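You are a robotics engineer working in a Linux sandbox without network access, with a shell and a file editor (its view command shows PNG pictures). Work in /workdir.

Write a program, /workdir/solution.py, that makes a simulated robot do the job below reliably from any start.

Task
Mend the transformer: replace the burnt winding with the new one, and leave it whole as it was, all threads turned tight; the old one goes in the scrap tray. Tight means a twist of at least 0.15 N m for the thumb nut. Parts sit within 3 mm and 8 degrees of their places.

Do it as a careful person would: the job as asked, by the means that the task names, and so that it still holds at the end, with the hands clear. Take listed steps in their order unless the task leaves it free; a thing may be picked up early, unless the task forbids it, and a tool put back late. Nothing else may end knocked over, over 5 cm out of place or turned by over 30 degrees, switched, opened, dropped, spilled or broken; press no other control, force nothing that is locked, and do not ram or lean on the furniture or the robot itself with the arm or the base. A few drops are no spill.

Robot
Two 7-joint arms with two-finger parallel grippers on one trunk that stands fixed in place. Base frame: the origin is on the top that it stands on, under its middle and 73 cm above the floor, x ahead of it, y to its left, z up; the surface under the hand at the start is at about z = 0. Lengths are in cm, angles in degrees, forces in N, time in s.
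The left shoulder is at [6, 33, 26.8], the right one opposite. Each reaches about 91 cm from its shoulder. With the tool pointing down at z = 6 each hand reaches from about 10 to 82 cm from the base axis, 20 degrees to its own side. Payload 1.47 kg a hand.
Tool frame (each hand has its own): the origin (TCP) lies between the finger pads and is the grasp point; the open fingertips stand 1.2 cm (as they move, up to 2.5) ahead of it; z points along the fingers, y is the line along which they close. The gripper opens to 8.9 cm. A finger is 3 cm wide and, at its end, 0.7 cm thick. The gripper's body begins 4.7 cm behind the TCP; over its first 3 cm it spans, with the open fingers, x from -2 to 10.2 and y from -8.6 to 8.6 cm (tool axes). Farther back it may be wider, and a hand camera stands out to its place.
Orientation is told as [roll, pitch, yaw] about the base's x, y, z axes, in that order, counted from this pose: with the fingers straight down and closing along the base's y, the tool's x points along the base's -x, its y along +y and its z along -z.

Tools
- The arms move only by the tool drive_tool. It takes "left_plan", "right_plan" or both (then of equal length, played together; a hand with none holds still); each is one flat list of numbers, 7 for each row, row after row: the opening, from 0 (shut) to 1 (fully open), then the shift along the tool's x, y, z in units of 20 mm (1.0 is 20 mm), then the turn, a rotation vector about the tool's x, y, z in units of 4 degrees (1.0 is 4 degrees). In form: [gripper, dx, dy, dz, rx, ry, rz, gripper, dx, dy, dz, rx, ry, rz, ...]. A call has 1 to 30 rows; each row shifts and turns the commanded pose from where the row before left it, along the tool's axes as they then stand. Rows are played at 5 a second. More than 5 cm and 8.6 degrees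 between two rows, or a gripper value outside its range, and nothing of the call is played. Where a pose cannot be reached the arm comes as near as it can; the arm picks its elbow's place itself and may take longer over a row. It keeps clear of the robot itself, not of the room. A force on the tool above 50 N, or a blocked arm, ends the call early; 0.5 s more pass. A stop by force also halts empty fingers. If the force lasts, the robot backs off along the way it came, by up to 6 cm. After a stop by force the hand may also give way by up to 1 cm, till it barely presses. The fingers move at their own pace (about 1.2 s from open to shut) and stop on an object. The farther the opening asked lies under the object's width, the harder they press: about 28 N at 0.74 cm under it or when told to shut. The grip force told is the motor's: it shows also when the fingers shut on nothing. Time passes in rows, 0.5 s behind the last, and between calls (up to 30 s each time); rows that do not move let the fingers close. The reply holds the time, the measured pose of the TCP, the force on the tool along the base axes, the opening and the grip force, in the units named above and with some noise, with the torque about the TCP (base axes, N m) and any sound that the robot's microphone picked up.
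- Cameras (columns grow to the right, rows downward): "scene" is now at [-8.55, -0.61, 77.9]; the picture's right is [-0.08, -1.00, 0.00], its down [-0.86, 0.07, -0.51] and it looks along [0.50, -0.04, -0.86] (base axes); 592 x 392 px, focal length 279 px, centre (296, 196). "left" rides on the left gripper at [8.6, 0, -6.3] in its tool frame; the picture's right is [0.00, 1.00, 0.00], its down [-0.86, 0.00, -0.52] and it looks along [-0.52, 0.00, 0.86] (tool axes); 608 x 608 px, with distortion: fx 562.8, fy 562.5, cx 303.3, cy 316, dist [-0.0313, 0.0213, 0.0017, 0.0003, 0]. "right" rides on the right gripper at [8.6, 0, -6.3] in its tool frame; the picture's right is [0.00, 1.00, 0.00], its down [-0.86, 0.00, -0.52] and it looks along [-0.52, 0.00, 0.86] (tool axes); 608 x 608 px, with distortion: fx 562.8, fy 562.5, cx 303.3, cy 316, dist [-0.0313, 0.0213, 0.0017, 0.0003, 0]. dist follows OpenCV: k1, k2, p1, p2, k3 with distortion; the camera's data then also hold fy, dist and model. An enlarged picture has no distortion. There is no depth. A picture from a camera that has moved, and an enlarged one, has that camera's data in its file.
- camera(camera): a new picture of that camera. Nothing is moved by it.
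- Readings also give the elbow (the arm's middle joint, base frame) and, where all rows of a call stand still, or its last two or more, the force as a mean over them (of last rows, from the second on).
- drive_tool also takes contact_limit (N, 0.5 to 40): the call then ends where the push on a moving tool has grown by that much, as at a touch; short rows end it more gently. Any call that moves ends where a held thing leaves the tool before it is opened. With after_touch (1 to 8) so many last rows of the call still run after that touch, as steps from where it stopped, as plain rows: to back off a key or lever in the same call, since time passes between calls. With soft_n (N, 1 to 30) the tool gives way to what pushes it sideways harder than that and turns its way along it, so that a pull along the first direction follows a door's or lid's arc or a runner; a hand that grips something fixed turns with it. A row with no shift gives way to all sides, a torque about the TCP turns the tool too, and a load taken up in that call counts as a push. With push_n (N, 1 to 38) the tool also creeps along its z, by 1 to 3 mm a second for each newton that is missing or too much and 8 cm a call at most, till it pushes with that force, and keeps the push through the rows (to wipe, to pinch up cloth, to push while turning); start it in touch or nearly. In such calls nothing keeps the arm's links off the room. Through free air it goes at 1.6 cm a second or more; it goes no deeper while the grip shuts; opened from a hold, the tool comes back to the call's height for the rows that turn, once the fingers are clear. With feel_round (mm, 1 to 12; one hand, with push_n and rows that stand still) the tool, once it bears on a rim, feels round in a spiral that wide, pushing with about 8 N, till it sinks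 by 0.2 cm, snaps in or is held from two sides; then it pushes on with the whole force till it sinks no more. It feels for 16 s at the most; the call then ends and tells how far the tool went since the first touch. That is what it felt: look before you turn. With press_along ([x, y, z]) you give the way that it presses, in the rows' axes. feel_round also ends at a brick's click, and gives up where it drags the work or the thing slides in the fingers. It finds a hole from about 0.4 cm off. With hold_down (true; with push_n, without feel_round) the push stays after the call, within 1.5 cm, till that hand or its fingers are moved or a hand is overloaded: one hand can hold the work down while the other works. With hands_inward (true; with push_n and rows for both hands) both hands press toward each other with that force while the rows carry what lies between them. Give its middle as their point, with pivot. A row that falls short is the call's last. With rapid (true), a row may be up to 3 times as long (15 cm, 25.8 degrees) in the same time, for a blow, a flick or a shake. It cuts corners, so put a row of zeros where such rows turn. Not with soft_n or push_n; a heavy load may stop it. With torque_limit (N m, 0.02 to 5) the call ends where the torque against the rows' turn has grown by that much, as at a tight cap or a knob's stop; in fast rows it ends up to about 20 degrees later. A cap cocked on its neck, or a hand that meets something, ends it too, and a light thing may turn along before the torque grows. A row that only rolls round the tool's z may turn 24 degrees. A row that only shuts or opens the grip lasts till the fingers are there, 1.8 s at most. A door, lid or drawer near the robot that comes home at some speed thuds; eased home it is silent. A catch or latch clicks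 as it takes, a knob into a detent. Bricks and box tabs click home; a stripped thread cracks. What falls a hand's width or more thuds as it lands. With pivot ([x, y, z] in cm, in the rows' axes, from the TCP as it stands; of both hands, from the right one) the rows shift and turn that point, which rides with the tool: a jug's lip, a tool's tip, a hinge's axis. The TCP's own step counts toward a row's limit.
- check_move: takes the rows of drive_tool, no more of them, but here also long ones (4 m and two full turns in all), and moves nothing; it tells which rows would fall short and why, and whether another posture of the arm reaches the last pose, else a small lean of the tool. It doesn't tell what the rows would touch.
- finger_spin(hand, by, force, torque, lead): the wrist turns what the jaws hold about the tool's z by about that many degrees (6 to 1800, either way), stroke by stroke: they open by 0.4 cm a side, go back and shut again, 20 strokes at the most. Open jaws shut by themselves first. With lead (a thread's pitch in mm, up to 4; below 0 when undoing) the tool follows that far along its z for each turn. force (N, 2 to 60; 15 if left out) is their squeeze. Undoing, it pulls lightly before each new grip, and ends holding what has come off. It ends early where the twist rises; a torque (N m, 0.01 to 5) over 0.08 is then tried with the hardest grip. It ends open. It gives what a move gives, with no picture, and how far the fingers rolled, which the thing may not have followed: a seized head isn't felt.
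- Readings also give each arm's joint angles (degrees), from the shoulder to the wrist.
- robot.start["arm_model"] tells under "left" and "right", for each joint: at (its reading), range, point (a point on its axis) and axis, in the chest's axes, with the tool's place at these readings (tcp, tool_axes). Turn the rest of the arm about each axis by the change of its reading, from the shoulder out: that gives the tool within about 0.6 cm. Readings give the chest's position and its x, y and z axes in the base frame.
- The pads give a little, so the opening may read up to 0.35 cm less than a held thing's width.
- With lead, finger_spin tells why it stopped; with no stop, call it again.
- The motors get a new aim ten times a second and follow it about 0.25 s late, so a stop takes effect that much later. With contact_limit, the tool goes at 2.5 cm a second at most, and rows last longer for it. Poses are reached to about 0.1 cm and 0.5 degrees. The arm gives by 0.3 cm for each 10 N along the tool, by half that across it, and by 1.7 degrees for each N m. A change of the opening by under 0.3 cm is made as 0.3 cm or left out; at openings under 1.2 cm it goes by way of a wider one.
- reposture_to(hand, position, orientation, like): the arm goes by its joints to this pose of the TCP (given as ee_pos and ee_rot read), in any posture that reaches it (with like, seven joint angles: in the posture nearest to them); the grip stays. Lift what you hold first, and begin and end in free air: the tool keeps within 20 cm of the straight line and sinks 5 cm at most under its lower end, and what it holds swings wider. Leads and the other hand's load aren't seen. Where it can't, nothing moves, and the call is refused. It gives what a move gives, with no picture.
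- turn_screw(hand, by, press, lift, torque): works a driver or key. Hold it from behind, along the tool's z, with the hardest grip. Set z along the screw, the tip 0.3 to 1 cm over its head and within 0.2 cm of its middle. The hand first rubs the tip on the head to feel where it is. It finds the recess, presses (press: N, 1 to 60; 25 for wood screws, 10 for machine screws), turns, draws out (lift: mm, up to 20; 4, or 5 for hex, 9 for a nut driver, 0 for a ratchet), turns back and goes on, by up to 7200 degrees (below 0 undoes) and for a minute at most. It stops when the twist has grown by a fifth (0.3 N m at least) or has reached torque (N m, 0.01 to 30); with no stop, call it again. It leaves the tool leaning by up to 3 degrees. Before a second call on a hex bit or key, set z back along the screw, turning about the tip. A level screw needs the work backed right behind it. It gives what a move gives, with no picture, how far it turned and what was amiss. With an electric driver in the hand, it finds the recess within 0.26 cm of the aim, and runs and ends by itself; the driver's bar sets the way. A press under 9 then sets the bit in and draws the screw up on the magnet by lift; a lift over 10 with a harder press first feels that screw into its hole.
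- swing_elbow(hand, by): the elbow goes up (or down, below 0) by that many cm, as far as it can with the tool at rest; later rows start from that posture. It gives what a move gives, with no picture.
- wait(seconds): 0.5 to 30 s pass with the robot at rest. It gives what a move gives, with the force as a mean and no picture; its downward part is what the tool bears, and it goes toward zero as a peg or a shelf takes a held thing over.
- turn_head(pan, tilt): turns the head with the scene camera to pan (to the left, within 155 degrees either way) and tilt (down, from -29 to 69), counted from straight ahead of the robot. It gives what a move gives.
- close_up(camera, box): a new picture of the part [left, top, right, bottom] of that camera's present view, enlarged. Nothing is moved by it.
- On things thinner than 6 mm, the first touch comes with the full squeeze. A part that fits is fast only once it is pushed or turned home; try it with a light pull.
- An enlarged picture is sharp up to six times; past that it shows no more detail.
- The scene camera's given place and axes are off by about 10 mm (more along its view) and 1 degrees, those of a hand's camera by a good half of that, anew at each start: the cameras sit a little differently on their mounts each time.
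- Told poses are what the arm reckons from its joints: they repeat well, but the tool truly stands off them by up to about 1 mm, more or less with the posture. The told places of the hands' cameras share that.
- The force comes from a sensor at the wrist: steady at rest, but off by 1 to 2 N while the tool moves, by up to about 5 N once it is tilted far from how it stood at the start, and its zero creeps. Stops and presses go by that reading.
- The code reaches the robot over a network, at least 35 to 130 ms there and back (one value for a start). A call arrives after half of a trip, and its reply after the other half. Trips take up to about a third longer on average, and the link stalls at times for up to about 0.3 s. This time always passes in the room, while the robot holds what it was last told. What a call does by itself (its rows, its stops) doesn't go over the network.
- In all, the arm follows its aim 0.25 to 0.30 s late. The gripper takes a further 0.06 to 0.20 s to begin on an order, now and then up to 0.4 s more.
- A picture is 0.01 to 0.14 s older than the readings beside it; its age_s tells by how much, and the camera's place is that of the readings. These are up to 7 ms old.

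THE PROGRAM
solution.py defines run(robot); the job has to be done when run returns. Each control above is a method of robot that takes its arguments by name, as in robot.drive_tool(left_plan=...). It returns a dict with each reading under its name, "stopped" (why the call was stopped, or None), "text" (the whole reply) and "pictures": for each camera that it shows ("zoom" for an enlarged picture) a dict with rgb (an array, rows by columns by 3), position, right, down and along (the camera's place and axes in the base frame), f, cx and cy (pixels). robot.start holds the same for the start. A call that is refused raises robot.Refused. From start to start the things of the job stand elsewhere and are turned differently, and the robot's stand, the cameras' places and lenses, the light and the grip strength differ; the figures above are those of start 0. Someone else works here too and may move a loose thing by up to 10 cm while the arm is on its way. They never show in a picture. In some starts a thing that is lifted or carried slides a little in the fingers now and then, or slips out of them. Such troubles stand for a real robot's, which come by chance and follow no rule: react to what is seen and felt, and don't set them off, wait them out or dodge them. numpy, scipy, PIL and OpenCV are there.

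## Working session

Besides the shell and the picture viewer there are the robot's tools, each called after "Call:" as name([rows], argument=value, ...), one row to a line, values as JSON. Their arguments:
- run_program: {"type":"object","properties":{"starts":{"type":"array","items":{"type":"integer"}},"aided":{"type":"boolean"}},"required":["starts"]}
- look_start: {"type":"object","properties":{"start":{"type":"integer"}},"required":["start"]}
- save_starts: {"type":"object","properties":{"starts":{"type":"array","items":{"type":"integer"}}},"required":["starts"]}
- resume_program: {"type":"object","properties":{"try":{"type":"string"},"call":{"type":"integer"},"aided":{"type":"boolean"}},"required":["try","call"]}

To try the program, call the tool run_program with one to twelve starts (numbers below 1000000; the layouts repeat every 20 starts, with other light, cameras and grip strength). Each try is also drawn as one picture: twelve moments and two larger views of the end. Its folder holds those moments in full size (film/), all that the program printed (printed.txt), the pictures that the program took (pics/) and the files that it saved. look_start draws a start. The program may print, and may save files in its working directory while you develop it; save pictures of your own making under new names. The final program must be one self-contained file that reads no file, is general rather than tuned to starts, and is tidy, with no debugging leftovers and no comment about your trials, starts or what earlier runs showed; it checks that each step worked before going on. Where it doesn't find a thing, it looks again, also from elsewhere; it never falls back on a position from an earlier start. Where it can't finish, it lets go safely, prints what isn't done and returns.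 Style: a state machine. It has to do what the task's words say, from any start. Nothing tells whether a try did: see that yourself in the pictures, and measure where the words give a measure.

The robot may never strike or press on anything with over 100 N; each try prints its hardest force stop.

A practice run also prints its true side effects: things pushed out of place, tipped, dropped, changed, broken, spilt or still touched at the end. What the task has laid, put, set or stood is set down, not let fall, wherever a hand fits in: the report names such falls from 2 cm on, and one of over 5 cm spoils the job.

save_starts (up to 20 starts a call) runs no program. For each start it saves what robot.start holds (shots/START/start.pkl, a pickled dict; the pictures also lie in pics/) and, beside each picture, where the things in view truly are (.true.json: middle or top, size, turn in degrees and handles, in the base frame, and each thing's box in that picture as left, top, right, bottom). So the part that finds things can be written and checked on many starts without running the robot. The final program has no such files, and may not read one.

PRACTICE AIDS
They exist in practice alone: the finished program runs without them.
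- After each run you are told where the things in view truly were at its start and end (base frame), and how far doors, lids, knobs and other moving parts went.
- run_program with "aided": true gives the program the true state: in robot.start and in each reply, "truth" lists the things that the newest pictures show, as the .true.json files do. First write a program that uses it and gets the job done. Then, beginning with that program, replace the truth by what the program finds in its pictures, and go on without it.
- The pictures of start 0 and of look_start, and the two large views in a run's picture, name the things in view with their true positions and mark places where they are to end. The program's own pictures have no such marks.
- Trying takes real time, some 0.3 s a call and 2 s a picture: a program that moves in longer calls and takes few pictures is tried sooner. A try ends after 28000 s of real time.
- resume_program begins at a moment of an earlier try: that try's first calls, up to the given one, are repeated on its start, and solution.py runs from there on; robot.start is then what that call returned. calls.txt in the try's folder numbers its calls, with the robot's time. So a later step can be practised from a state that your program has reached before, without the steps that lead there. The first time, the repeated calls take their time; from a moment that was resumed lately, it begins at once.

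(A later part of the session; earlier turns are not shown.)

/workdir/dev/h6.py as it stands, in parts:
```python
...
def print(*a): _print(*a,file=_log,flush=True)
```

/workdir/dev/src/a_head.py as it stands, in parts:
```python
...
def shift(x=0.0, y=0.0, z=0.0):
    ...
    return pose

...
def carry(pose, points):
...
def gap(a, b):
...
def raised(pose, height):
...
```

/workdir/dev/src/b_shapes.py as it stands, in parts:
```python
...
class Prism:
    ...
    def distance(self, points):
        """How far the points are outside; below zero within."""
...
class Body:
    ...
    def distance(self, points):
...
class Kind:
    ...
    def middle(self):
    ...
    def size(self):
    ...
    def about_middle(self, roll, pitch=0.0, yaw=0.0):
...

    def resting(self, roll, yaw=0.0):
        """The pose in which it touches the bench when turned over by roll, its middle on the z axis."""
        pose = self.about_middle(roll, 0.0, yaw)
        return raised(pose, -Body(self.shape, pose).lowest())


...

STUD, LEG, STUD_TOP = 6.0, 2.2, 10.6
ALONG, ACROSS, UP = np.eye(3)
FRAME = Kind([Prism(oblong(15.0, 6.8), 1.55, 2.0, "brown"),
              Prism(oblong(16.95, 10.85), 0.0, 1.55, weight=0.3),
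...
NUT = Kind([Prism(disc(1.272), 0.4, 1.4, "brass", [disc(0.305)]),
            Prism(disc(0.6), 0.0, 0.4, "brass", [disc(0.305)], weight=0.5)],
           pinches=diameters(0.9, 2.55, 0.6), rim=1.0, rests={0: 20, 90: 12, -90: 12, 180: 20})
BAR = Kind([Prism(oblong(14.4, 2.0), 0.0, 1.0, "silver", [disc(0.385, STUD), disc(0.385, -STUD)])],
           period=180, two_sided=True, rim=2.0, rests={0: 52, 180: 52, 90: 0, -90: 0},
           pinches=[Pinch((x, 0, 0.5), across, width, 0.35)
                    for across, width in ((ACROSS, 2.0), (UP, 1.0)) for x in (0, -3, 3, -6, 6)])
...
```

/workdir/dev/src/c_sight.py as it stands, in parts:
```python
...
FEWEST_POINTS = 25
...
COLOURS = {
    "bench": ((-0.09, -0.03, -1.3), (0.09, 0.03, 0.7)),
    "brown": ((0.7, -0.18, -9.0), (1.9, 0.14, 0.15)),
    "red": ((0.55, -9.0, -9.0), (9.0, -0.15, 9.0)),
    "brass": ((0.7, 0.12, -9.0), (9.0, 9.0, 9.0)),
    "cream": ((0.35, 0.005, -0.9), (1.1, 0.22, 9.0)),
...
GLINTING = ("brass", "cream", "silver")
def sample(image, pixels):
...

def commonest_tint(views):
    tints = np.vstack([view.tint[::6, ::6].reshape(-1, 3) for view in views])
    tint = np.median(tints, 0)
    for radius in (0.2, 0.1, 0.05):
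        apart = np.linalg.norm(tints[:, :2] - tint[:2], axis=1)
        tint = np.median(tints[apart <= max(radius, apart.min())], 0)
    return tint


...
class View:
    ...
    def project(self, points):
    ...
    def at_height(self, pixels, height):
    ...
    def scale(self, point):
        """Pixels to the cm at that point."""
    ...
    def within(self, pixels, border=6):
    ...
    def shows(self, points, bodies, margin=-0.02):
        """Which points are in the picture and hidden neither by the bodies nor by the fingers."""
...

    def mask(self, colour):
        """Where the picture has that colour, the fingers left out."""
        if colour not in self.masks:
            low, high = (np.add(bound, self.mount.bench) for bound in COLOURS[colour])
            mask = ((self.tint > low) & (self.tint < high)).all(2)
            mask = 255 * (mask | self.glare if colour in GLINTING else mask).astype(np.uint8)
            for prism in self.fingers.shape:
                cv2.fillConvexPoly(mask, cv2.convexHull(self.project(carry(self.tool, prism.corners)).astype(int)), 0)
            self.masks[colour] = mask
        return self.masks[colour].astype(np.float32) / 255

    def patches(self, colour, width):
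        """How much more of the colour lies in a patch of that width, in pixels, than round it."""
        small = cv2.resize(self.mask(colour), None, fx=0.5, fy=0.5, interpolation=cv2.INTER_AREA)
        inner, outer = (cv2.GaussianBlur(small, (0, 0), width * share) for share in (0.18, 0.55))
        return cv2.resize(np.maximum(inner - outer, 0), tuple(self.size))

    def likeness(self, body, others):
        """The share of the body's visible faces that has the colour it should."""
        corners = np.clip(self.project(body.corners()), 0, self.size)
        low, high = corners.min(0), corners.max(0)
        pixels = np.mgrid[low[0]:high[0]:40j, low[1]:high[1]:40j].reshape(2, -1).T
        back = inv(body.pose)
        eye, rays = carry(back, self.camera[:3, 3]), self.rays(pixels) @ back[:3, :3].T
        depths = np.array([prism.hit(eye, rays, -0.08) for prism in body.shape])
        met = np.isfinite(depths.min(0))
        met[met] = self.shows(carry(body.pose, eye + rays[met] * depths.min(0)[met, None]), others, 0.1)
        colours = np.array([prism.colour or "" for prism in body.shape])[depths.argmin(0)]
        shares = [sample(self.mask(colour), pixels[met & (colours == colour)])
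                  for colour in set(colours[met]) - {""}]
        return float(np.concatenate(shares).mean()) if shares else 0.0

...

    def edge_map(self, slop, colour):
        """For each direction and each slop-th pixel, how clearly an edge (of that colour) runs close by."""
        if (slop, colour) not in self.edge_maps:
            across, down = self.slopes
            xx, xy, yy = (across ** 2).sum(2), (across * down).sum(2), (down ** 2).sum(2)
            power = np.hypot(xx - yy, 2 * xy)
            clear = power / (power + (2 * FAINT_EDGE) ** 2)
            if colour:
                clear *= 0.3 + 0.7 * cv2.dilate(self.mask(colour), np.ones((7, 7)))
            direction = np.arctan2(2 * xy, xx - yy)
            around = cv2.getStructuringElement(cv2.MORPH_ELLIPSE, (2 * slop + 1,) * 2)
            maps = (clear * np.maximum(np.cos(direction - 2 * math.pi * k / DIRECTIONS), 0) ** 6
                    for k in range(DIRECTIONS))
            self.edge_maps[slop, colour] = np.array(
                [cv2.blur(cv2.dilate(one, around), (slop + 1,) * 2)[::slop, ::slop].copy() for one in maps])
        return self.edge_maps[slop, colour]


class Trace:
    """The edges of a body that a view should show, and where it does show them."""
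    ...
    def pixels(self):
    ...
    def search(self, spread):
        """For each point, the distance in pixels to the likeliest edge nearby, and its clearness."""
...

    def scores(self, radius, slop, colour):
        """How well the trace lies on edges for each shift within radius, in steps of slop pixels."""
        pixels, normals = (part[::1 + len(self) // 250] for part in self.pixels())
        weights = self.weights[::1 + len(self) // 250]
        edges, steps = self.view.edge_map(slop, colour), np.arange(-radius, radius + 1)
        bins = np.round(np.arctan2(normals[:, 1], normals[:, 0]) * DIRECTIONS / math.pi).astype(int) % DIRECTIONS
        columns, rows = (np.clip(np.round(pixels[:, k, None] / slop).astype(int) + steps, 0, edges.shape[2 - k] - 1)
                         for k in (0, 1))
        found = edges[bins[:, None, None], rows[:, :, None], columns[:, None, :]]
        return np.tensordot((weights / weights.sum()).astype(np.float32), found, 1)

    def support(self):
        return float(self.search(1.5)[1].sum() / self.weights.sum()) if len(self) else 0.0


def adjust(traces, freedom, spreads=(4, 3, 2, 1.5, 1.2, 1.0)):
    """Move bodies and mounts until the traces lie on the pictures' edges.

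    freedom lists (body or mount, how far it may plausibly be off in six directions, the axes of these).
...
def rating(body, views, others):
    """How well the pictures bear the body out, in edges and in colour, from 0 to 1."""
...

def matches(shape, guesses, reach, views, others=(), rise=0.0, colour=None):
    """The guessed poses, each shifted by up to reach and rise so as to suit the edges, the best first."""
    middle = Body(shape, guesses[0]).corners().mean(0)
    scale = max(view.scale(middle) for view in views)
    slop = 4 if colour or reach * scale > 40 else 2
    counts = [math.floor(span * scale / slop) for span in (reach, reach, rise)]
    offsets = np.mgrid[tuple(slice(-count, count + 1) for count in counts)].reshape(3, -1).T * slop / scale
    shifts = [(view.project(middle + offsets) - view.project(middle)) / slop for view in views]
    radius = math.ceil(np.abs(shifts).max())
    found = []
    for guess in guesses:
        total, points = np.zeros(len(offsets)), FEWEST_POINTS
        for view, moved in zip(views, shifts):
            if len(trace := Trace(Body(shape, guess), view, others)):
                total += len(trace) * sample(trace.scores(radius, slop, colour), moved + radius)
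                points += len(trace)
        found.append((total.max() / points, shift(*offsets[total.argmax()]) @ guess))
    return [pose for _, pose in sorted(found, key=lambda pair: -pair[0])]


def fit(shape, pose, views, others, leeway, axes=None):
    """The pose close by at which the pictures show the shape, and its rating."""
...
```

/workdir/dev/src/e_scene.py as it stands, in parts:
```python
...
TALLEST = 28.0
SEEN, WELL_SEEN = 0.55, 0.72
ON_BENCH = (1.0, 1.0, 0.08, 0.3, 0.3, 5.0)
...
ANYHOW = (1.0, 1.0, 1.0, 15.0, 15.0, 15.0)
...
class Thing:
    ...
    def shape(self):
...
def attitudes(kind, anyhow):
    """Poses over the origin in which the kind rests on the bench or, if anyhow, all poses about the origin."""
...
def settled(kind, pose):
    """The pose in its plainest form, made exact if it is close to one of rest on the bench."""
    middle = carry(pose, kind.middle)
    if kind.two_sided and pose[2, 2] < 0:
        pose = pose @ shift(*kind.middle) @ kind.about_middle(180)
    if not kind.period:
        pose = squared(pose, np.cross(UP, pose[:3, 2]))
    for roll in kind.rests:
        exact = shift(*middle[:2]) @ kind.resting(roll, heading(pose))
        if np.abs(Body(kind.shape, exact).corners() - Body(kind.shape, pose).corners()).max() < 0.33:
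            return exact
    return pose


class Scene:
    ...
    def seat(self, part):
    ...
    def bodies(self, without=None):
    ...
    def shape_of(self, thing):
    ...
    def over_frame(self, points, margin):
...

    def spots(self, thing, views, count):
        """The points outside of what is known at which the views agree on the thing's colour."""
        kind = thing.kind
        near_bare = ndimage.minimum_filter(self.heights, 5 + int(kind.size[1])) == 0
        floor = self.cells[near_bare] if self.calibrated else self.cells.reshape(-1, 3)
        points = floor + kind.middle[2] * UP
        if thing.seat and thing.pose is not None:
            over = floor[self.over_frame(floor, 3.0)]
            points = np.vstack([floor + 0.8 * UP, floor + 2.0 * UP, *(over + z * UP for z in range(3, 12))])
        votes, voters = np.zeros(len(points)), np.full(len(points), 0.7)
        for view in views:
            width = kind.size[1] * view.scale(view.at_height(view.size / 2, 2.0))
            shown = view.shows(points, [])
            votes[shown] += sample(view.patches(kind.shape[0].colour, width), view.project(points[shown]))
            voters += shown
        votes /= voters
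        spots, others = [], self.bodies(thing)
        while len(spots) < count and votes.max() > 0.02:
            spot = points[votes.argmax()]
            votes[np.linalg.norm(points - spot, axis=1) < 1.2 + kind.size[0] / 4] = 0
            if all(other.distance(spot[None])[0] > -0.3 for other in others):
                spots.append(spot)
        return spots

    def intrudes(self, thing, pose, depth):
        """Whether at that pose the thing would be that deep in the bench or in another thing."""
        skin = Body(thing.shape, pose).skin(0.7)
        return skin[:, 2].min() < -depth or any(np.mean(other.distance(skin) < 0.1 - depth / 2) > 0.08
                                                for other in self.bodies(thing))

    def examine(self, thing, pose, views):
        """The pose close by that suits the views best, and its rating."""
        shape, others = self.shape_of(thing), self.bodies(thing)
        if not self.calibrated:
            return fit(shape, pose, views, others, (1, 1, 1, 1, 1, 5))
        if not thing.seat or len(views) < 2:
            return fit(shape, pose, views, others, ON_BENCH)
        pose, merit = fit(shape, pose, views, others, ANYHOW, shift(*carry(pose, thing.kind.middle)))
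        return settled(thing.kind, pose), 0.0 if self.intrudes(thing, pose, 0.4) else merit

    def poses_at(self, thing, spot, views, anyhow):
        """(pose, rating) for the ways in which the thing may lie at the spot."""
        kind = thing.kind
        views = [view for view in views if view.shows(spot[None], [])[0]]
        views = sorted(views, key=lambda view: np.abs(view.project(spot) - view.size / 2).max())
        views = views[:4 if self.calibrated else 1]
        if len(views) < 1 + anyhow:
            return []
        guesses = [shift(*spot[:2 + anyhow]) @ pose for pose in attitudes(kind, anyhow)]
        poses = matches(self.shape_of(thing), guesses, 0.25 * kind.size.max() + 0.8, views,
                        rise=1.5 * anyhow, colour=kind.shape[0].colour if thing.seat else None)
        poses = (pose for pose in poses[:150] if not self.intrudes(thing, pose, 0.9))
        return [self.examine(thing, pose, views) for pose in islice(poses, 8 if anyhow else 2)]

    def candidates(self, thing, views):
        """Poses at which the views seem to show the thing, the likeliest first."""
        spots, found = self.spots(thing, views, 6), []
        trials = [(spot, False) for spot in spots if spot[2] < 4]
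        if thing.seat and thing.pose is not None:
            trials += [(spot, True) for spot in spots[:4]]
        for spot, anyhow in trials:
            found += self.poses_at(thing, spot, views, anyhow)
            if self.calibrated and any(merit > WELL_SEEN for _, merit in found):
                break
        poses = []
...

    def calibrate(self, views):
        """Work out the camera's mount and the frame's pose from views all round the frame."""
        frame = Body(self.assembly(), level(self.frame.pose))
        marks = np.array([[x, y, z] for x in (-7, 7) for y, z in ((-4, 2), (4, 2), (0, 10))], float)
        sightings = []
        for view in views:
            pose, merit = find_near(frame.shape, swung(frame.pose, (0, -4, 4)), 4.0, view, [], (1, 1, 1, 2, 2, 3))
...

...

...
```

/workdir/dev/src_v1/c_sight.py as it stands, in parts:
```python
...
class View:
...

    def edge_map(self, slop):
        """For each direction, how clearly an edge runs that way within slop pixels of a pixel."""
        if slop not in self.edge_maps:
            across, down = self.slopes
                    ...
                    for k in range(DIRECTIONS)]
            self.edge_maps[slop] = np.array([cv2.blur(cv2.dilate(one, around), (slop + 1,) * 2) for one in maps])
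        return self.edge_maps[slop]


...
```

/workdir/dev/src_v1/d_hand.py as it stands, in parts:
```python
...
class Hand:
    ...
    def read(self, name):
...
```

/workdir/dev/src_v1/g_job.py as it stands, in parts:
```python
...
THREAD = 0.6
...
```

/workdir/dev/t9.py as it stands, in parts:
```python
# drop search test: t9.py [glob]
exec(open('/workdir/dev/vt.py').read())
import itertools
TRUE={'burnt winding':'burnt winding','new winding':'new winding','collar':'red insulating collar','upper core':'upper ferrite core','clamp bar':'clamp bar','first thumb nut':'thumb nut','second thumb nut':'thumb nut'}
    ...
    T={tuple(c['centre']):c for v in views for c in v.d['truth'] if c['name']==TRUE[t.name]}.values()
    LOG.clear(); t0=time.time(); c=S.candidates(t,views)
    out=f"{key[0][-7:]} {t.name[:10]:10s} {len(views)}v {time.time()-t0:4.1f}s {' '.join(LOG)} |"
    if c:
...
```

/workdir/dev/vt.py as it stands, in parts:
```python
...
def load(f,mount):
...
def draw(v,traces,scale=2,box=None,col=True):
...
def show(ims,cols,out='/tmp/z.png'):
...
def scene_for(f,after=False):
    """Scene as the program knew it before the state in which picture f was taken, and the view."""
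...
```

```bash
cd /workdir && cat > dev/t10.py <<'E'
# t10.py glob... : draws spots (numbers), colour mask and best candidate for each group of drop views
exec(open('/workdir/dev/vt.py').read())
ims=[]
for g in sys.argv[1:]:
    grp=sorted(glob.glob(g))[:4]; S,v=scene_for(grp[0]); views=[v]+[load(f,S.mount) for f in grp[1:]]
    t=[p for p in (S.tray,*S.parts) if p.place=='lost'][0]
    sp=S.spots(t,views,6); print(g,np.array(sp).round(1).tolist())
    c=S.candidates(t,views)
    for k,v in enumerate(views[:3]):
        im=draw(v,[Trace(Body(t.shape,c[0]),v,S.bodies(t))] if c else [],1)
        if k==2: m=v.mask(t.kind.shape[0].colour)>0.5; im[m]=im[m]//2+np.uint8([0,127,0])
        for j,s in enumerate(sp):
            p=tuple(v.project(s).astype(int).tolist()); cv2.circle(im,p,3,(255,255,0),-1); cv2.putText(im,str(j),p,0,0.8,(255,255,0),2)
        ims.append(cv2.resize(im,(440,440),interpolation=cv2.INTER_AREA))
show(ims,3)
E
export OMP_NUM_THREADS=1; python3 dev/t10.py 'runs/025_start3/v*drop_collar*' 'runs/025_start16/v*drop_burnt*' 'runs/025_start7/v*drop_collar*'
```

```text
runs/025_start3/v*drop_collar* [[17.0, -5.0, 2.0], [15.0, -6.0, 0.8], [16.0, -3.0, 0.8], [14.0, -4.0, 2.0], [16.0, 0.0, 2.0], [12.0, -5.0, 0.8]]
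runs/025_start16/v*drop_burnt* [[31.0, -10.0, 4.0], [31.0, -10.0, 7.0], [29.0, -10.0, 2.0], [31.0, -13.0, 3.0], [31.0, -2.0, 2.0], [31.0, -7.0, 4.0]]
runs/025_start7/v*drop_collar* [[17.0, -12.0, 7.0], [26.0, -40.0, 0.8], [25.0, -38.0, 2.0], [17.0, -12.0, 4.0], [27.0, -43.0, 0.8], [23.0, -40.0, 0.8]]
```

View /tmp/z.png

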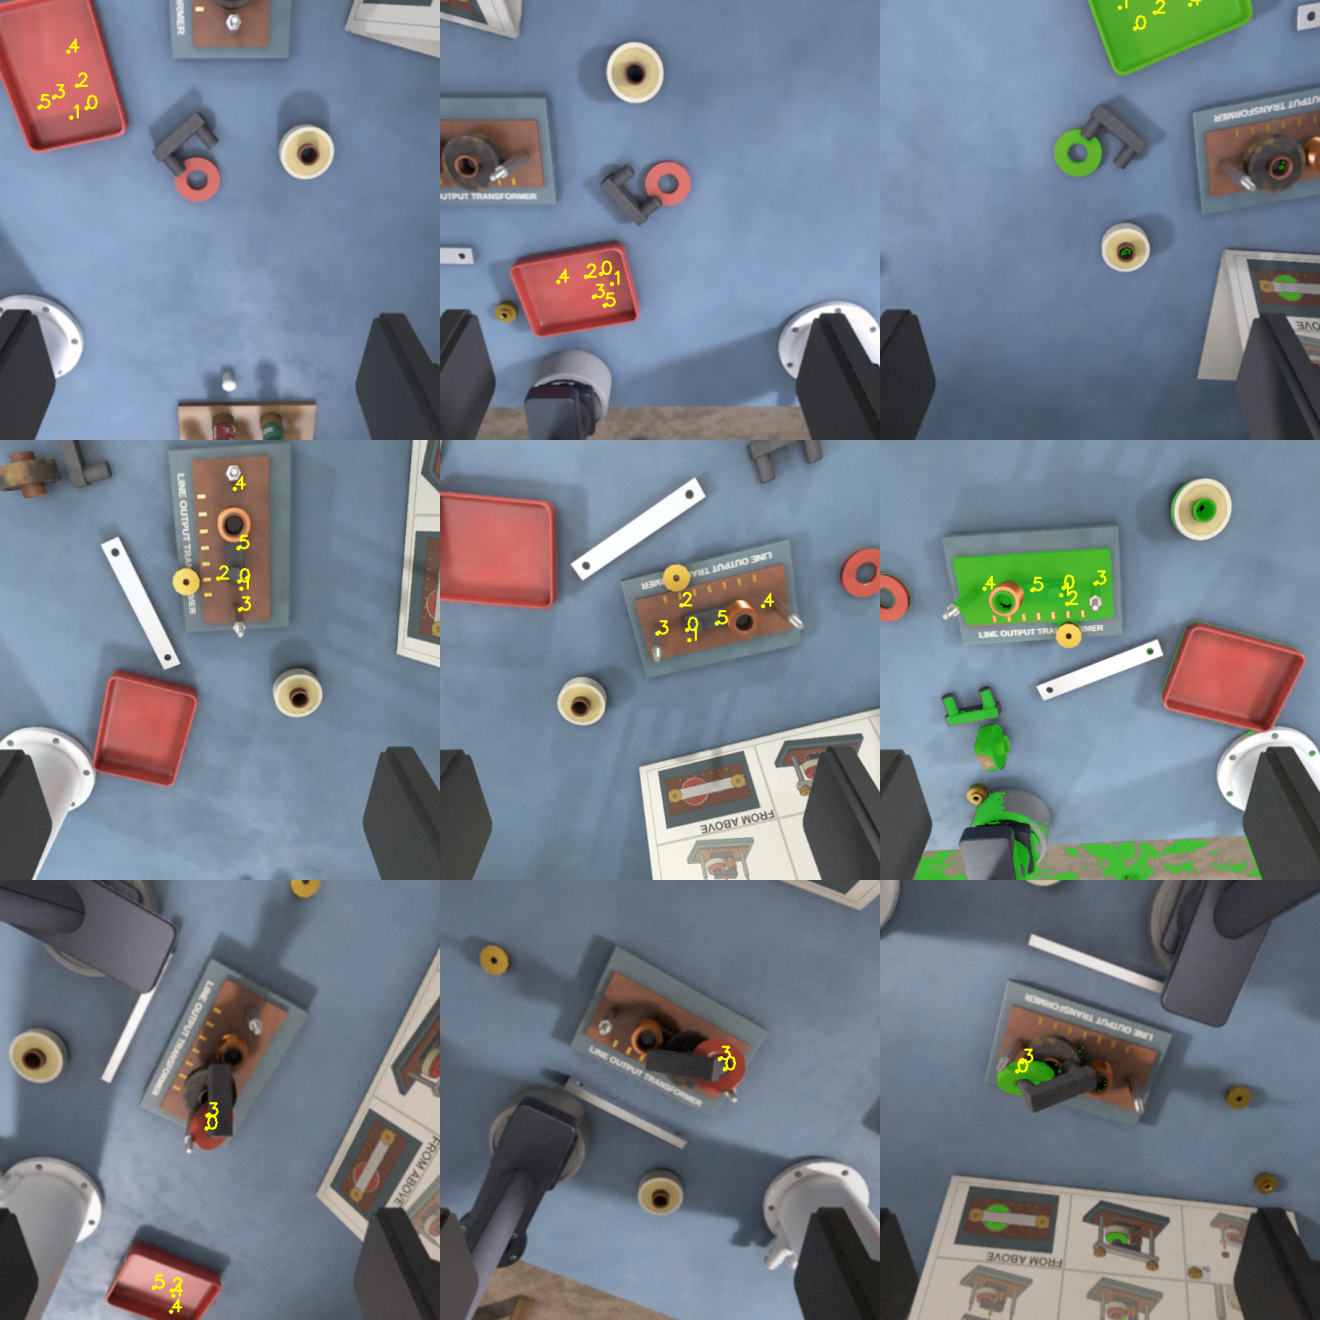

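```bash
cd /workdir && python3 - <<'E'
p='dev/src/c_sight.py'; s=open(p).read()
a=s.index('    def mask(self, colour):'); b=s.index('    def likeness')
s=s[:a]+'''    def mask(self, colour):
        if colour not in self.masks:
            low, high = (np.add(bound, self.mount.bench) for bound in COLOURS[colour])
            mask = ((self.tint > low) & (self.tint < high)).all(2)
            self.masks[colour] = mask | self.glare if colour in GLINTING else mask
        return self.masks[colour].astype(np.float32)

    def cover(self, prism, pose):
        """The pixels that the prism covers, with a small margin."""
        hull = cv2.convexHull(np.clip(self.project(carry(pose, prism.corners)), -1e4, 1e4).astype(np.int32))
        image = cv2.fillConvexPoly(np.zeros(self.glare.shape, np.uint8), hull, 1)
        return cv2.polylines(image, [hull], True, 1, 7) > 0

    def unexplained(self, colour, bodies):
        """Where the picture has that colour although neither the fingers nor the bodies account for it."""
        mask = self.mask(colour)
        for prism in self.fingers.shape:
            mask[self.cover(prism, self.tool)] = 0
        for body in bodies:
            for prism in body.shape:
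                if prism.colour:
                    mask[self.cover(prism, body.pose) & (self.mask(prism.colour) > 0)] = 0
        return mask

'''+s[b:]
s=s.replace('''    def edge_map(self, slop, colour):
        """For each direction and each slop-th pixel, how clearly an edge (of that colour) runs close by."""
        if (slop, colour) not in self.edge_maps:''','''    def edge_map(self, slop):
        """For each direction and each slop-th pixel, how clearly an edge runs that way close by."""
        if slop not in self.edge_maps:''').replace('''            if colour:
                clear *= 0.3 + 0.7 * cv2.dilate(self.mask(colour), np.ones((7, 7)))
''','').replace("self.edge_maps[slop, colour]","self.edge_maps[slop]")
s=s.replace('''    def scores(self, radius, slop, colour):
        """How well the trace lies on edges for each shift within radius, in steps of slop pixels."""''','''    def scores(self, edges, slop, radius):
        """How well the trace lies on the edge map for each shift within radius, in steps of slop pixels."""''').replace("        edges, steps = self.view.edge_map(slop, colour), np.arange(-radius, radius + 1)\n","        steps = np.arange(-radius, radius + 1)\n")
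s=s.replace('''others=(), rise=0.0, colour=None):
    """The guessed poses, each shifted by up to reach and rise so as to suit the edges, the best first."""''','''others=(), rise=0.0, masks=None):
    """The guessed poses, each shifted by up to reach and rise to suit the edges (on the masks), the best first."""''').replace("slop = 4 if colour or reach","slop = 4 if masks or reach")
s=s.replace('''    found = []
    for guess in guesses:
        total, points = np.zeros(len(offsets)), FEWEST_POINTS
        for view, moved in zip(views, shifts):
            if len(trace := Trace(Body(shape, guess), view, others)):
                total += len(trace) * sample(trace.scores(radius, slop, colour), moved + radius)
''','''    maps = [view.edge_map(slop) for view in views]
    if masks:
        maps = [edges * (0.3 + 0.7 * cv2.dilate(masks[view], np.ones((11, 11)))[::slop, ::slop])
                for view, edges in zip(views, maps)]
    found = []
    for guess in guesses:
        total, points = np.zeros(len(offsets)), FEWEST_POINTS
        for view, edges, moved in zip(views, maps, shifts):
            if len(trace := Trace(Body(shape, guess), view, others)):
                total += len(trace) * sample(trace.scores(edges, slop, radius), moved + radius)
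''')
s=s.replace('''def commonest_tint''','''def patches(mask, width):
    """How much more of the mask lies in a patch of that width, in pixels, than round it."""
    small = cv2.resize(mask, None, fx=0.25, fy=0.25, interpolation=cv2.INTER_AREA)
    inner, outer = (cv2.GaussianBlur(small, (0, 0), width * share) for share in (0.07, 0.2))
    return cv2.resize(np.maximum(inner - outer, 0), mask.shape[::-1])


def commonest_tint''')
open(p,'w').write(s)

p='dev/src/b_shapes.py'; s=open(p).read()
s=s.replace('''    def resting(self, roll, yaw=0.0):''','''    def flipped(self, pose):
        return pose @ shift(*self.middle) @ self.about_middle(180)

    def resting(self, roll, yaw=0.0):''')
open(p,'w').write(s)

p='dev/src/e_scene.py'; s=open(p).read()
s=s.replace("pose = pose @ shift(*kind.middle) @ kind.about_middle(180)","pose = kind.flipped(pose)")
a=s.index('    def spots('); b=s.index('    def calibrate(')
s=s[:a]+'''    def intrudes(self, thing, pose, depth):
        """Whether at that pose the thing would be that deep in the bench or in another thing."""
        skin = Body(thing.shape, pose).skin(0.7)
        return skin[:, 2].min() < -depth or any(np.mean(other.distance(skin) < 0.1 - depth / 2) > 0.08
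                                                for other in self.bodies(thing))

    def examine(self, thing, pose, views):
        """The pose close by that suits the views best, and its rating."""
        kind, shape, others = thing.kind, self.shape_of(thing), self.bodies(thing)
        if not self.calibrated:
            return fit(shape, pose, views, others, (1, 1, 1, 1, 1, 5))
        if not thing.seat or len(views) < 2:
            return fit(shape, pose, views, others, ON_BENCH)
        pose, _ = fit(shape, pose, views, others, ANYHOW, shift(*carry(pose, kind.middle)))
        starts = [pose, kind.flipped(pose)] if kind is NUT else [pose]
        if kind is BAR:
            starts += matches(shape, [pose @ shift(x) for x in (0, -3, 3)], 2.0, views, others)[:1]
        pose, merit = max((fit(shape, start, views, others, ANYHOW, shift(*carry(start, kind.middle)))
                           for start in starts), key=lambda pair: pair[1])
        return settled(kind, pose), 0.0 if self.intrudes(thing, pose, 0.4) else merit

    def spots(self, thing, masks):
        """The points at which the views agree best on a patch of the thing's colour."""
        kind = thing.kind
        near_bare = ndimage.minimum_filter(self.heights, 5 + int(kind.size[1])) == 0
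        floor = self.cells[near_bare] if self.calibrated else self.cells.reshape(-1, 3)
        points = floor + kind.middle[2] * UP
        if thing.seat and thing.pose is not None:
            over = floor[self.over_frame(floor, 3.0)]
            points = np.vstack([floor + 0.8 * UP, floor + 2.0 * UP, *(over + z * UP for z in range(3, 12))])
        votes, voters = np.zeros(len(points)), np.full(len(points), 0.7)
        for view, mask in masks.items():
            width = math.sqrt(kind.size.prod()) * view.scale(view.at_height(view.size / 2, 2.0))
            shown = view.shows(points, [])
            votes[shown] += sample(patches(mask, width), view.project(points[shown]))
            voters += shown
        votes /= voters
        spots = []
        while len(spots) < 8 and votes.max() > 0.01:
            spots.append(points[votes.argmax()])
            votes[np.linalg.norm(points - spots[-1], axis=1) < 2 + kind.size[0] / 4] = 0
        return spots

    def poses_at(self, thing, spot, masks, anyhow):
        """(pose, rating) for the ways in which the thing may lie at the spot."""
        kind = thing.kind
        views = [view for view in masks if view.shows(spot[None], [])[0]]
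        views = sorted(views, key=lambda view: np.abs(view.project(spot) - view.size / 2).max())
        views = views[:4 if self.calibrated else 1]
        if len(views) < 1 + anyhow:
            return []
        guesses = [shift(*spot[:2 + anyhow]) @ pose for pose in attitudes(kind, anyhow)]
        poses = matches(self.shape_of(thing), guesses, 0.25 * kind.size.max() + 1.2, views,
                        rise=1.8 * anyhow, masks=masks if thing.seat else None)
        poses = (pose for pose in poses[:150] if not self.intrudes(thing, pose, 0.9))
        return [self.examine(thing, pose, views) for pose in islice(poses, 8 if anyhow else 2)]

    def candidates(self, thing, views):
        """Poses at which the views seem to show the thing, the likeliest first."""
        masks = {view: view.unexplained(thing.shape[0].colour, self.bodies(thing)) for view in views}
        spots, found = self.spots(thing, masks), []
        trials = [(spot, False) for spot in spots if spot[2] < 4]
        if thing.seat and thing.pose is not None:
            found.append(self.examine(thing, raised(self.seat(thing), THREAD * (thing.kind is NUT)), views))
            trials += [(spot, True) for spot in spots[:5]]
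        for spot, anyhow in trials:
            if self.calibrated and any(merit > WELL_SEEN for _, merit in found):
                break
            found += self.poses_at(thing, spot, masks, anyhow)
        poses = []
        for pose, merit in sorted(found, key=lambda pair: -pair[1]):
            if merit > SEEN and all(gap(pose, better) > 2.5 for better in poses):
                poses.append(pose)
        return poses

'''+s[b:]
open(p,'w').write(s)
p='dev/src/b_shapes.py'; s=open(p).read()
s=s.replace("STUD, LEG, STUD_TOP = 6.0, 2.2, 10.6\n","STUD, LEG, STUD_TOP = 6.0, 2.2, 10.6\nPITCH, THREAD = 0.1, 0.6\n")
open(p,'w').write(s)
p='dev/t10.py'; s=open(p).read()
s=s.replace("sp=S.spots(t,views,6)","M={v:v.unexplained(t.shape[0].colour,S.bodies(t)) for v in views}; sp=S.spots(t,M)").replace("m=v.mask(t.kind.shape[0].colour)>0.5","m=M[v]>0.5")
open(p,'w').write(s)
# skip the samples whose scene record is wrong
p='dev/t9.py'; s=open(p).read()
s=s.replace("    LOG.clear();","""    TT={tuple(c['centre']):c for v in views for c in v.d['truth']}.values()
    if any(c['name']==TRUE[p.name] and p is not t and p.kind is not NUT and p.place!='frame' and c['centre'][2]>4.5 for c in TT for p in S.parts): continue
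    LOG.clear();""").replace("{key[0][-7:]}","{key[0].split('start')[1]}")
open(p,'w').write(s)
E
cat > /tmp/t9.sh <<'E'
cd /workdir; export OMP_NUM_THREADS=1 OPENBLAS_NUM_THREADS=1; (python3 dev/t9.py 'runs/025_start[0345]/v*_drop_*' > /tmp/a.txt 2>&1 &  python3 dev/t9.py 'runs/025_start7/v*_drop_*' 'runs/025_start1[3468]/v*_drop_*' 'runs/025_start23/v*_drop_*' > /tmp/b.txt 2>&1; wait); cat /tmp/a.txt /tmp/b.txt | sed 's/ 4v//'
E
bash /tmp/t9.sh
```

```text
Traceback (most recent call last):
  File "/workdir/dev/t9.py", line 14, in <module>
    TT={tuple(c['centre']):c for v in views for c in v.d['truth']}.values()
              ~^^^^^^^^^^
KeyError: 'centre'
Traceback (most recent call last):
  File "/workdir/dev/t9.py", line 14, in <module>
    TT={tuple(c['centre']):c for v in views for c in v.d['truth']}.values()
              ~^^^^^^^^^^
KeyError: 'centre'
```

```bash
cd /workdir && sed -i "s/for c in v.d\['truth'\]}.values()/for c in v.d['truth'] if 'centre' in c}.values()/" dev/t9.py && bash /tmp/t9.sh
```

```text
0 second thu  1.4s b0.80 | z=0.7 lean=0 true 0 err=0.05
0 first thum  1.4s b0.80 | z=0.7 lean=0 true 0 err=0.04
0 clamp bar   0.9s  | z=9.1 lean=2 true 0 err=0.07
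0 upper core 3v 16.1s b0.46 b0.37 b0.44 b0.47 b0.45 b0.53 b0.46 A0.45 A0.46 A0.67 A0.00 A0.00 | z=10.8 lean=95 true 0 err=11.76
0 collar      1.1s b0.86 | z=1.6 lean=28 true 28 err=0.11
0 burnt wind  1.2s b0.85 | z=2.2 lean=1 true 0 err=0.12
0 new windin  1.1s b0.90 | z=1.7 lean=0 true 180 err=0.08
3 second thu  5.5s b0.00 b0.36 b0.42 b0.14 b0.06 b0.26 A0.82 | z=2.9 lean=7 true 0 err=0.27
3 first thum  1.5s b0.80 | z=0.7 lean=0 true 180 err=0.13
3 clamp bar   4.2s b0.00 b0.37 b0.85 | z=0.5 lean=0 true 0 err=0.28
3 upper core  0.5s  | z=6.8 lean=1 true 0 err=0.19
3 collar      1.2s b0.79 | z=0.4 lean=0 true 0 err=0.08
3 burnt wind  1.4s b0.85 | z=2.2 lean=1 true 0 err=0.20
3 new windin  1.5s b0.89 | z=1.7 lean=0 true 180 err=0.11
4 second thu  8.9s b0.70 b0.33 b0.42 b0.56 b0.02 b0.00 b0.30 A0.71 A0.71 A0.00 A0.00 A0.00 | z=1.3 lean=90 true 90 err=0.06
4 first thum  1.6s b0.82 | z=0.4 lean=7 true 180 err=0.32
4 clamp bar   3.2s b0.00 b0.87 | z=0.5 lean=0 true 0 err=0.06
4 upper core  0.5s  | z=6.7 lean=2 true 0 err=0.10
4 burnt wind 16.3s b0.47 b0.45 b0.35 b0.41 b0.43 b0.45 b0.31 b0.40 A0.46 A0.46 A0.38 A0.50 A0.00 | NONE [([36.6, -17.0, 2.3], 14)]
4 new windin  1.5s b0.84 | z=1.7 lean=0 true 0 err=0.07
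5 second thu  1.6s b0.79 | z=0.7 lean=0 true 0 err=0.03
5 clamp bar   1.0s  | z=9.1 lean=0 true 0 err=0.04
5 upper core  2.2s b0.18 b0.36 b0.50 b0.43 b0.36 b0.57 b0.43 b0.21 A0.00 A0.00 A0.00 A0.00 A0.00 | z=0.9 lean=90 true 0 err=38.99
5 collar      1.7s b0.30 b0.19 b0.81 | z=1.4 lean=25 true 25 err=0.10
5 burnt wind  0.5s  | z=5.2 lean=0 true 0 err=0.14
13 second thu  1.6s b0.83 | z=0.7 lean=0 true 0 err=0.07
13 first thum  1.4s b0.82 | z=0.7 lean=0 true 0 err=0.07
13 clamp bar   1.0s  | z=9.2 lean=0 true 0 err=0.15
13 upper core 27.9s b0.41 b0.00 b0.44 b0.22 b0.59 b0.43 b0.33 b0.41 A0.45 A0.33 A0.00 A0.22 A0.00 | z=1.8 lean=0 true 0 err=43.10
14 second thu  1.4s b0.81 | z=0.7 lean=0 true 0 err=0.03
14 first thum  1.6s b0.83 | z=0.7 lean=0 true 180 err=0.05
14 clamp bar   4.1s b0.57 b0.71 b0.86 | z=0.5 lean=0 true 0 err=0.03
14 upper core  0.5s  | z=6.8 lean=1 true 0 err=0.03
16 second thu  1.3s b0.84 | z=0.3 lean=3 true 180 err=0.39
16 first thum  5.6s b0.00 b0.00 b0.40 b0.21 b0.43 A0.81 | z=2.4 lean=2 true 0 err=0.16
16 clamp bar   3.5s b0.40 b0.68 b0.73 | z=0.7 lean=20 true 0 err=32.50
16 upper core  1.5s b0.83 | z=0.9 lean=90 true 90 err=0.04
16 collar      1.2s b0.83 | z=0.4 lean=0 true 0 err=0.08
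16 burnt wind  1.2s b0.78 | z=2.6 lean=90 true 90 err=0.09
16 new windin  1.4s b0.89 | z=1.7 lean=0 true 180 err=0.10
18 second thu  0.5s  | z=10.8 lean=5 true 0 err=0.17
18 first thum  4.7s b0.52 b0.05 b0.36 b0.37 b0.40 b0.34 A0.84 | z=10.9 lean=1 true 0 err=0.10
23 second thu  1.5s b0.80 | z=0.7 lean=0 true 0 err=0.06
23 first thum  1.5s b0.81 | z=0.7 lean=0 true 0 err=0.03
23 clamp bar  35.4s b0.00 b0.00 b0.54 b0.00 b0.48 b0.20 b0.26 b0.66 A0.00 A0.88 | z=2.5 lean=11 true 168 err=0.07
23 upper core  0.5s  | z=6.8 lean=1 true 0 err=0.04
23 burnt wind  5.0s b0.22 b0.35 b0.34 b0.26 b0.38 b0.39 b0.39 A0.25 A0.00 A0.00 A0.00 A0.00 | NONE [([16.5, 0.6, 2.4], 23)]
23 new windin  1.4s b0.88 | z=2.1 lean=25 true 25 err=0.13
7 second thu  1.6s b0.79 | z=0.7 lean=0 true 0 err=0.11
7 first thum  9.9s b0.00 b0.00 b0.20 b0.18 b0.09 b0.23 b0.06 A0.00 A0.00 A0.00 A0.32 A0.29 | NONE [([14.7, 10.8, 0.7], 0), ([23.9, 19.1, 0.7], 180)]
7 clamp bar   0.9s  | z=9.1 lean=0 true 0 err=0.09
7 upper core 14.9s b0.32 b0.41 b0.51 b0.35 b0.44 b0.49 b0.41 b0.00 A0.39 A0.50 A0.44 A0.00 A0.00 | NONE [([15.8, -7.0, 6.8], 0)]
```

```bash
cd /workdir && cat > dev/t11.py <<'E'
exec(open('/workdir/dev/vt.py').read())
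ims=[]
for g in ['025_start3/v*drop_first*','025_start4/v*drop_first*','025_start16/v*drop_second*','025_start7/v*drop_first*','025_start0/v*drop_second*']:
    grp=sorted(glob.glob('runs/'+g))[:4]; S,v=scene_for(grp[0]); views=[v]+[load(f,S.mount) for f in grp[1:]]
    t=[p for p in (S.tray,*S.parts) if p.place=='lost'][0]
    T=[c for v in views for c in v.d['truth'] if c['name']=='thumb nut' and c['centre'][2]<2 and (c['tilt']>90 or 'start0' in g)][0]
    out=[]
    for roll in (0,180):
        pose,m=fit(NUT.shape,shift(*T['centre'][:2])@NUT.resting(roll),views,S.bodies(t),(1,1,.03,.3,.3,5)); out.append(round(m,2))
        out.append([round(Trace(Body(NUT.shape,pose),v,[]).support(),2) for v in views])
    print(g,T['tilt'],out)
    for v in views:
        p=v.project(np.array(T['centre']))
        if v.within(p,30):
            ims.append(cv2.resize(v.u8[int(p[1])-30:int(p[1])+30,int(p[0])-30:int(p[0])+30],None,fx=3,fy=3,interpolation=cv2.INTER_CUBIC))
        else: ims.append(np.zeros((180,180,3),np.uint8))
show(ims,8)
E
python3 dev/t11.py
```

```text
025_start3/v*drop_first* 180 [0.78, [0.76, 0.74, 0.89, 0.74], 0.75, [0.75, 0.75, 0.78, 0.73]]
025_start4/v*drop_first* 180 [0.77, [0.85, 0.64, 0.82, 0.81], 0.75, [0.82, 0.7, 0.76, 0.75]]
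025_start16/v*drop_second* 180 [0.78, [0.78, 0.0, 0.79, 0.77], 0.81, [0.82, 0.0, 0.82, 0.78]]
025_start7/v*drop_first* 180 [0.75, [0.65, 0.89, 0.75, 0.71], 0.76, [0.75, 0.81, 0.74, 0.75]]
025_start0/v*drop_second* 0 [0.79, [0.78, 0.79, 0.81, 0.77], 0.63, [0.61, 0.62, 0.68, 0.62]]
```

View /tmp/z.png

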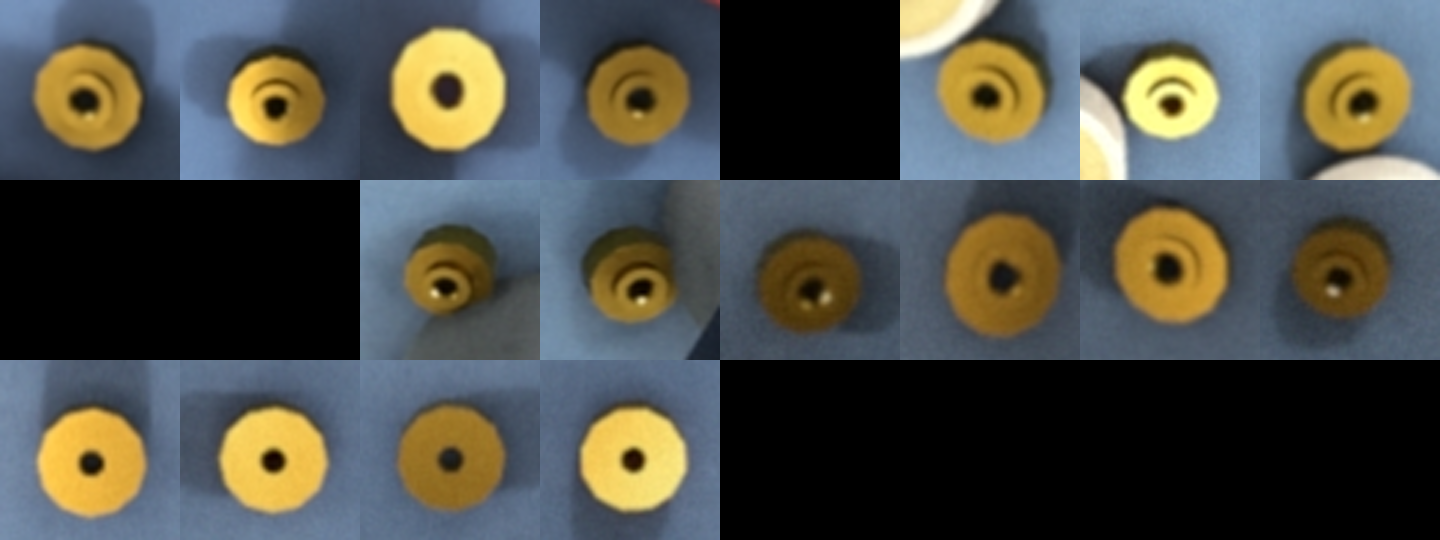

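```bash
cd /workdir && python3 - <<'E'
p='dev/src/c_sight.py'; s=open(p).read()
s=s.replace('''    def support(self):
        return float(self.search(1.5)[1].sum() / self.weights.sum()) if len(self) else 0.0
''','''    def support(self):
        """The share of the trace that lies on edges, with all directions counting alike."""
        _, normals = self.pixels()
        found, sought = (np.linalg.det(normals.T * weights @ normals + 0.01 * np.eye(2))
                         for weights in (self.search(1.5)[1], self.weights))
        return math.sqrt(found / sought)
''')
s=s.replace('''def matches(shape''','''def evidence(body, views, others):
    """The edges of the body that the pictures show, less those that they fail to show."""
    traces = filter(len, (Trace(body, view, others) for view in views))
    return sum(np.sum(trace.search(1.5)[1] - 0.35 * trace.weights) for trace in traces)


def matches(shape''')
open(p,'w').write(s)
p='dev/src/e_scene.py'; s=open(p).read()
s=s.replace('''                           for start in starts), key=lambda pair: pair[1])''','''                           for start in starts), key=lambda pair: evidence(Body(shape, pair[0]), views, others))''')
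s=s.replace("SEEN, WELL_SEEN = 0.55, 0.72","SEEN, WELL_SEEN = 0.55, 0.73")
open(p,'w').write(s)
E
bash /tmp/t9.sh | grep -v 'upper core' | awk '{ $4=""; print }' | cut -c1-150; python3 dev/t10.py 'runs/025_start7/v*drop_first*'
```

```text
0 second thu  b0.79 | z=0.7 lean=0 true 0 err=0.05
0 first thum  b0.79 | z=0.7 lean=0 true 0 err=0.04
0 clamp bar  | z=9.1 lean=2 true 0 err=0.07
0 collar 1.2s  | z=1.6 lean=28 true 28 err=0.11
0 burnt wind  b0.84 | z=2.2 lean=1 true 0 err=0.12
0 new windin  b0.90 | z=1.7 lean=0 true 180 err=0.08
3 second thu  b0.00 b0.36 b0.39 b0.08 b0.04 b0.25 A0.81 | z=2.9 lean=7 true 0 err=0.27
3 first thum  b0.77 | z=0.7 lean=180 true 180 err=0.14
3 clamp bar  b0.00 b0.26 b0.83 | z=0.5 lean=0 true 0 err=0.28
3 collar 1.3s  | z=0.4 lean=0 true 0 err=0.08
3 burnt wind  b0.85 | z=2.2 lean=1 true 0 err=0.20
3 new windin  b0.89 | z=1.7 lean=0 true 180 err=0.11
4 second thu  b0.69 b0.36 b0.42 b0.45 b0.02 b0.00 b0.36 A0.70 A0.70 A0.00 A0.00 A0.00 | z=1.3 lean=90 true 90 err=0.06
4 first thum  b0.79 | z=0.7 lean=180 true 180 err=0.06
4 clamp bar  b0.00 b0.84 | z=0.5 lean=0 true 0 err=0.06
4 burnt wind  b0.40 b0.30 b0.30 b0.37 b0.44 b0.30 b0.30 b0.40 A0.40 A0.31 A0.31 A0.41 A0.00 | NONE [([36.6, -17.0, 2.3], 14)]
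4 new windin  b0.84 | z=1.7 lean=0 true 0 err=0.07
5 second thu  b0.78 | z=0.7 lean=0 true 0 err=0.04
5 clamp bar  | z=9.1 lean=0 true 0 err=0.04
5 collar 2.0s  b0.19 b0.80 | z=1.4 lean=25 true 25 err=0.10
5 burnt wind  | z=5.2 lean=0 true 0 err=0.14
13 second thu  b0.82 | z=0.7 lean=0 true 0 err=0.07
13 first thum  b0.81 | z=0.7 lean=0 true 0 err=0.07
13 clamp bar  | z=9.2 lean=0 true 0 err=0.15
14 second thu  b0.80 | z=0.7 lean=0 true 0 err=0.03
14 first thum  b0.80 | z=0.7 lean=180 true 180 err=0.06
14 clamp bar  b0.03 b0.49 b0.85 | z=0.5 lean=0 true 0 err=0.03
16 second thu  b0.81 | z=0.7 lean=180 true 180 err=0.10
16 first thum  b0.00 b0.00 b0.31 b0.20 b0.44 A0.80 | z=2.4 lean=2 true 0 err=0.16
16 clamp bar  b0.42 b0.50 b0.45 b0.84 | z=0.5 lean=0 true 0 err=0.02
16 collar 1.2s  | z=0.4 lean=0 true 0 err=0.08
16 burnt wind  b0.78 | z=2.6 lean=90 true 90 err=0.09
16 new windin  b0.89 | z=1.7 lean=0 true 180 err=0.10
18 second thu  | z=10.8 lean=5 true 0 err=0.17
18 first thum  b0.48 b0.07 b0.33 b0.34 b0.31 b0.33 A0.83 | z=10.9 lean=1 true 0 err=0.10
23 second thu  b0.79 | z=0.7 lean=0 true 0 err=0.06
23 first thum  b0.80 | z=0.7 lean=0 true 0 err=0.03
23 clamp bar  b0.00 b0.00 b0.53 b0.00 b0.47 b0.00 b0.29 b0.59 A0.00 A0.84 | z=2.5 lean=11 true 168 err=0.07
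23 burnt wind  b0.22 b0.35 b0.35 b0.25 b0.36 b0.39 b0.36 A0.24 A0.00 A0.00 A0.00 A0.00 | NONE [([16.5, 0.6, 2.4], 23)]
23 new windin  b0.88 | z=2.1 lean=25 true 25 err=0.13
7 second thu  b0.78 | z=0.7 lean=0 true 0 err=0.11
7 first thum  b0.76 | z=0.7 lean=180 true 180 err=0.25
7 clamp bar  | z=9.1 lean=0 true 0 err=0.09
runs/025_start7/v*drop_first* [[24.0, 19.0, 0.8], [-1.0, 39.0, 0.8], [5.0, 28.0, 0.8], [8.0, 27.0, 0.8], [36.0, -7.0, 2.0], [37.0, -15.0, 2.0], [7.0, 30.0, 0.8], [13.0, -2.0, 4.0]]
```

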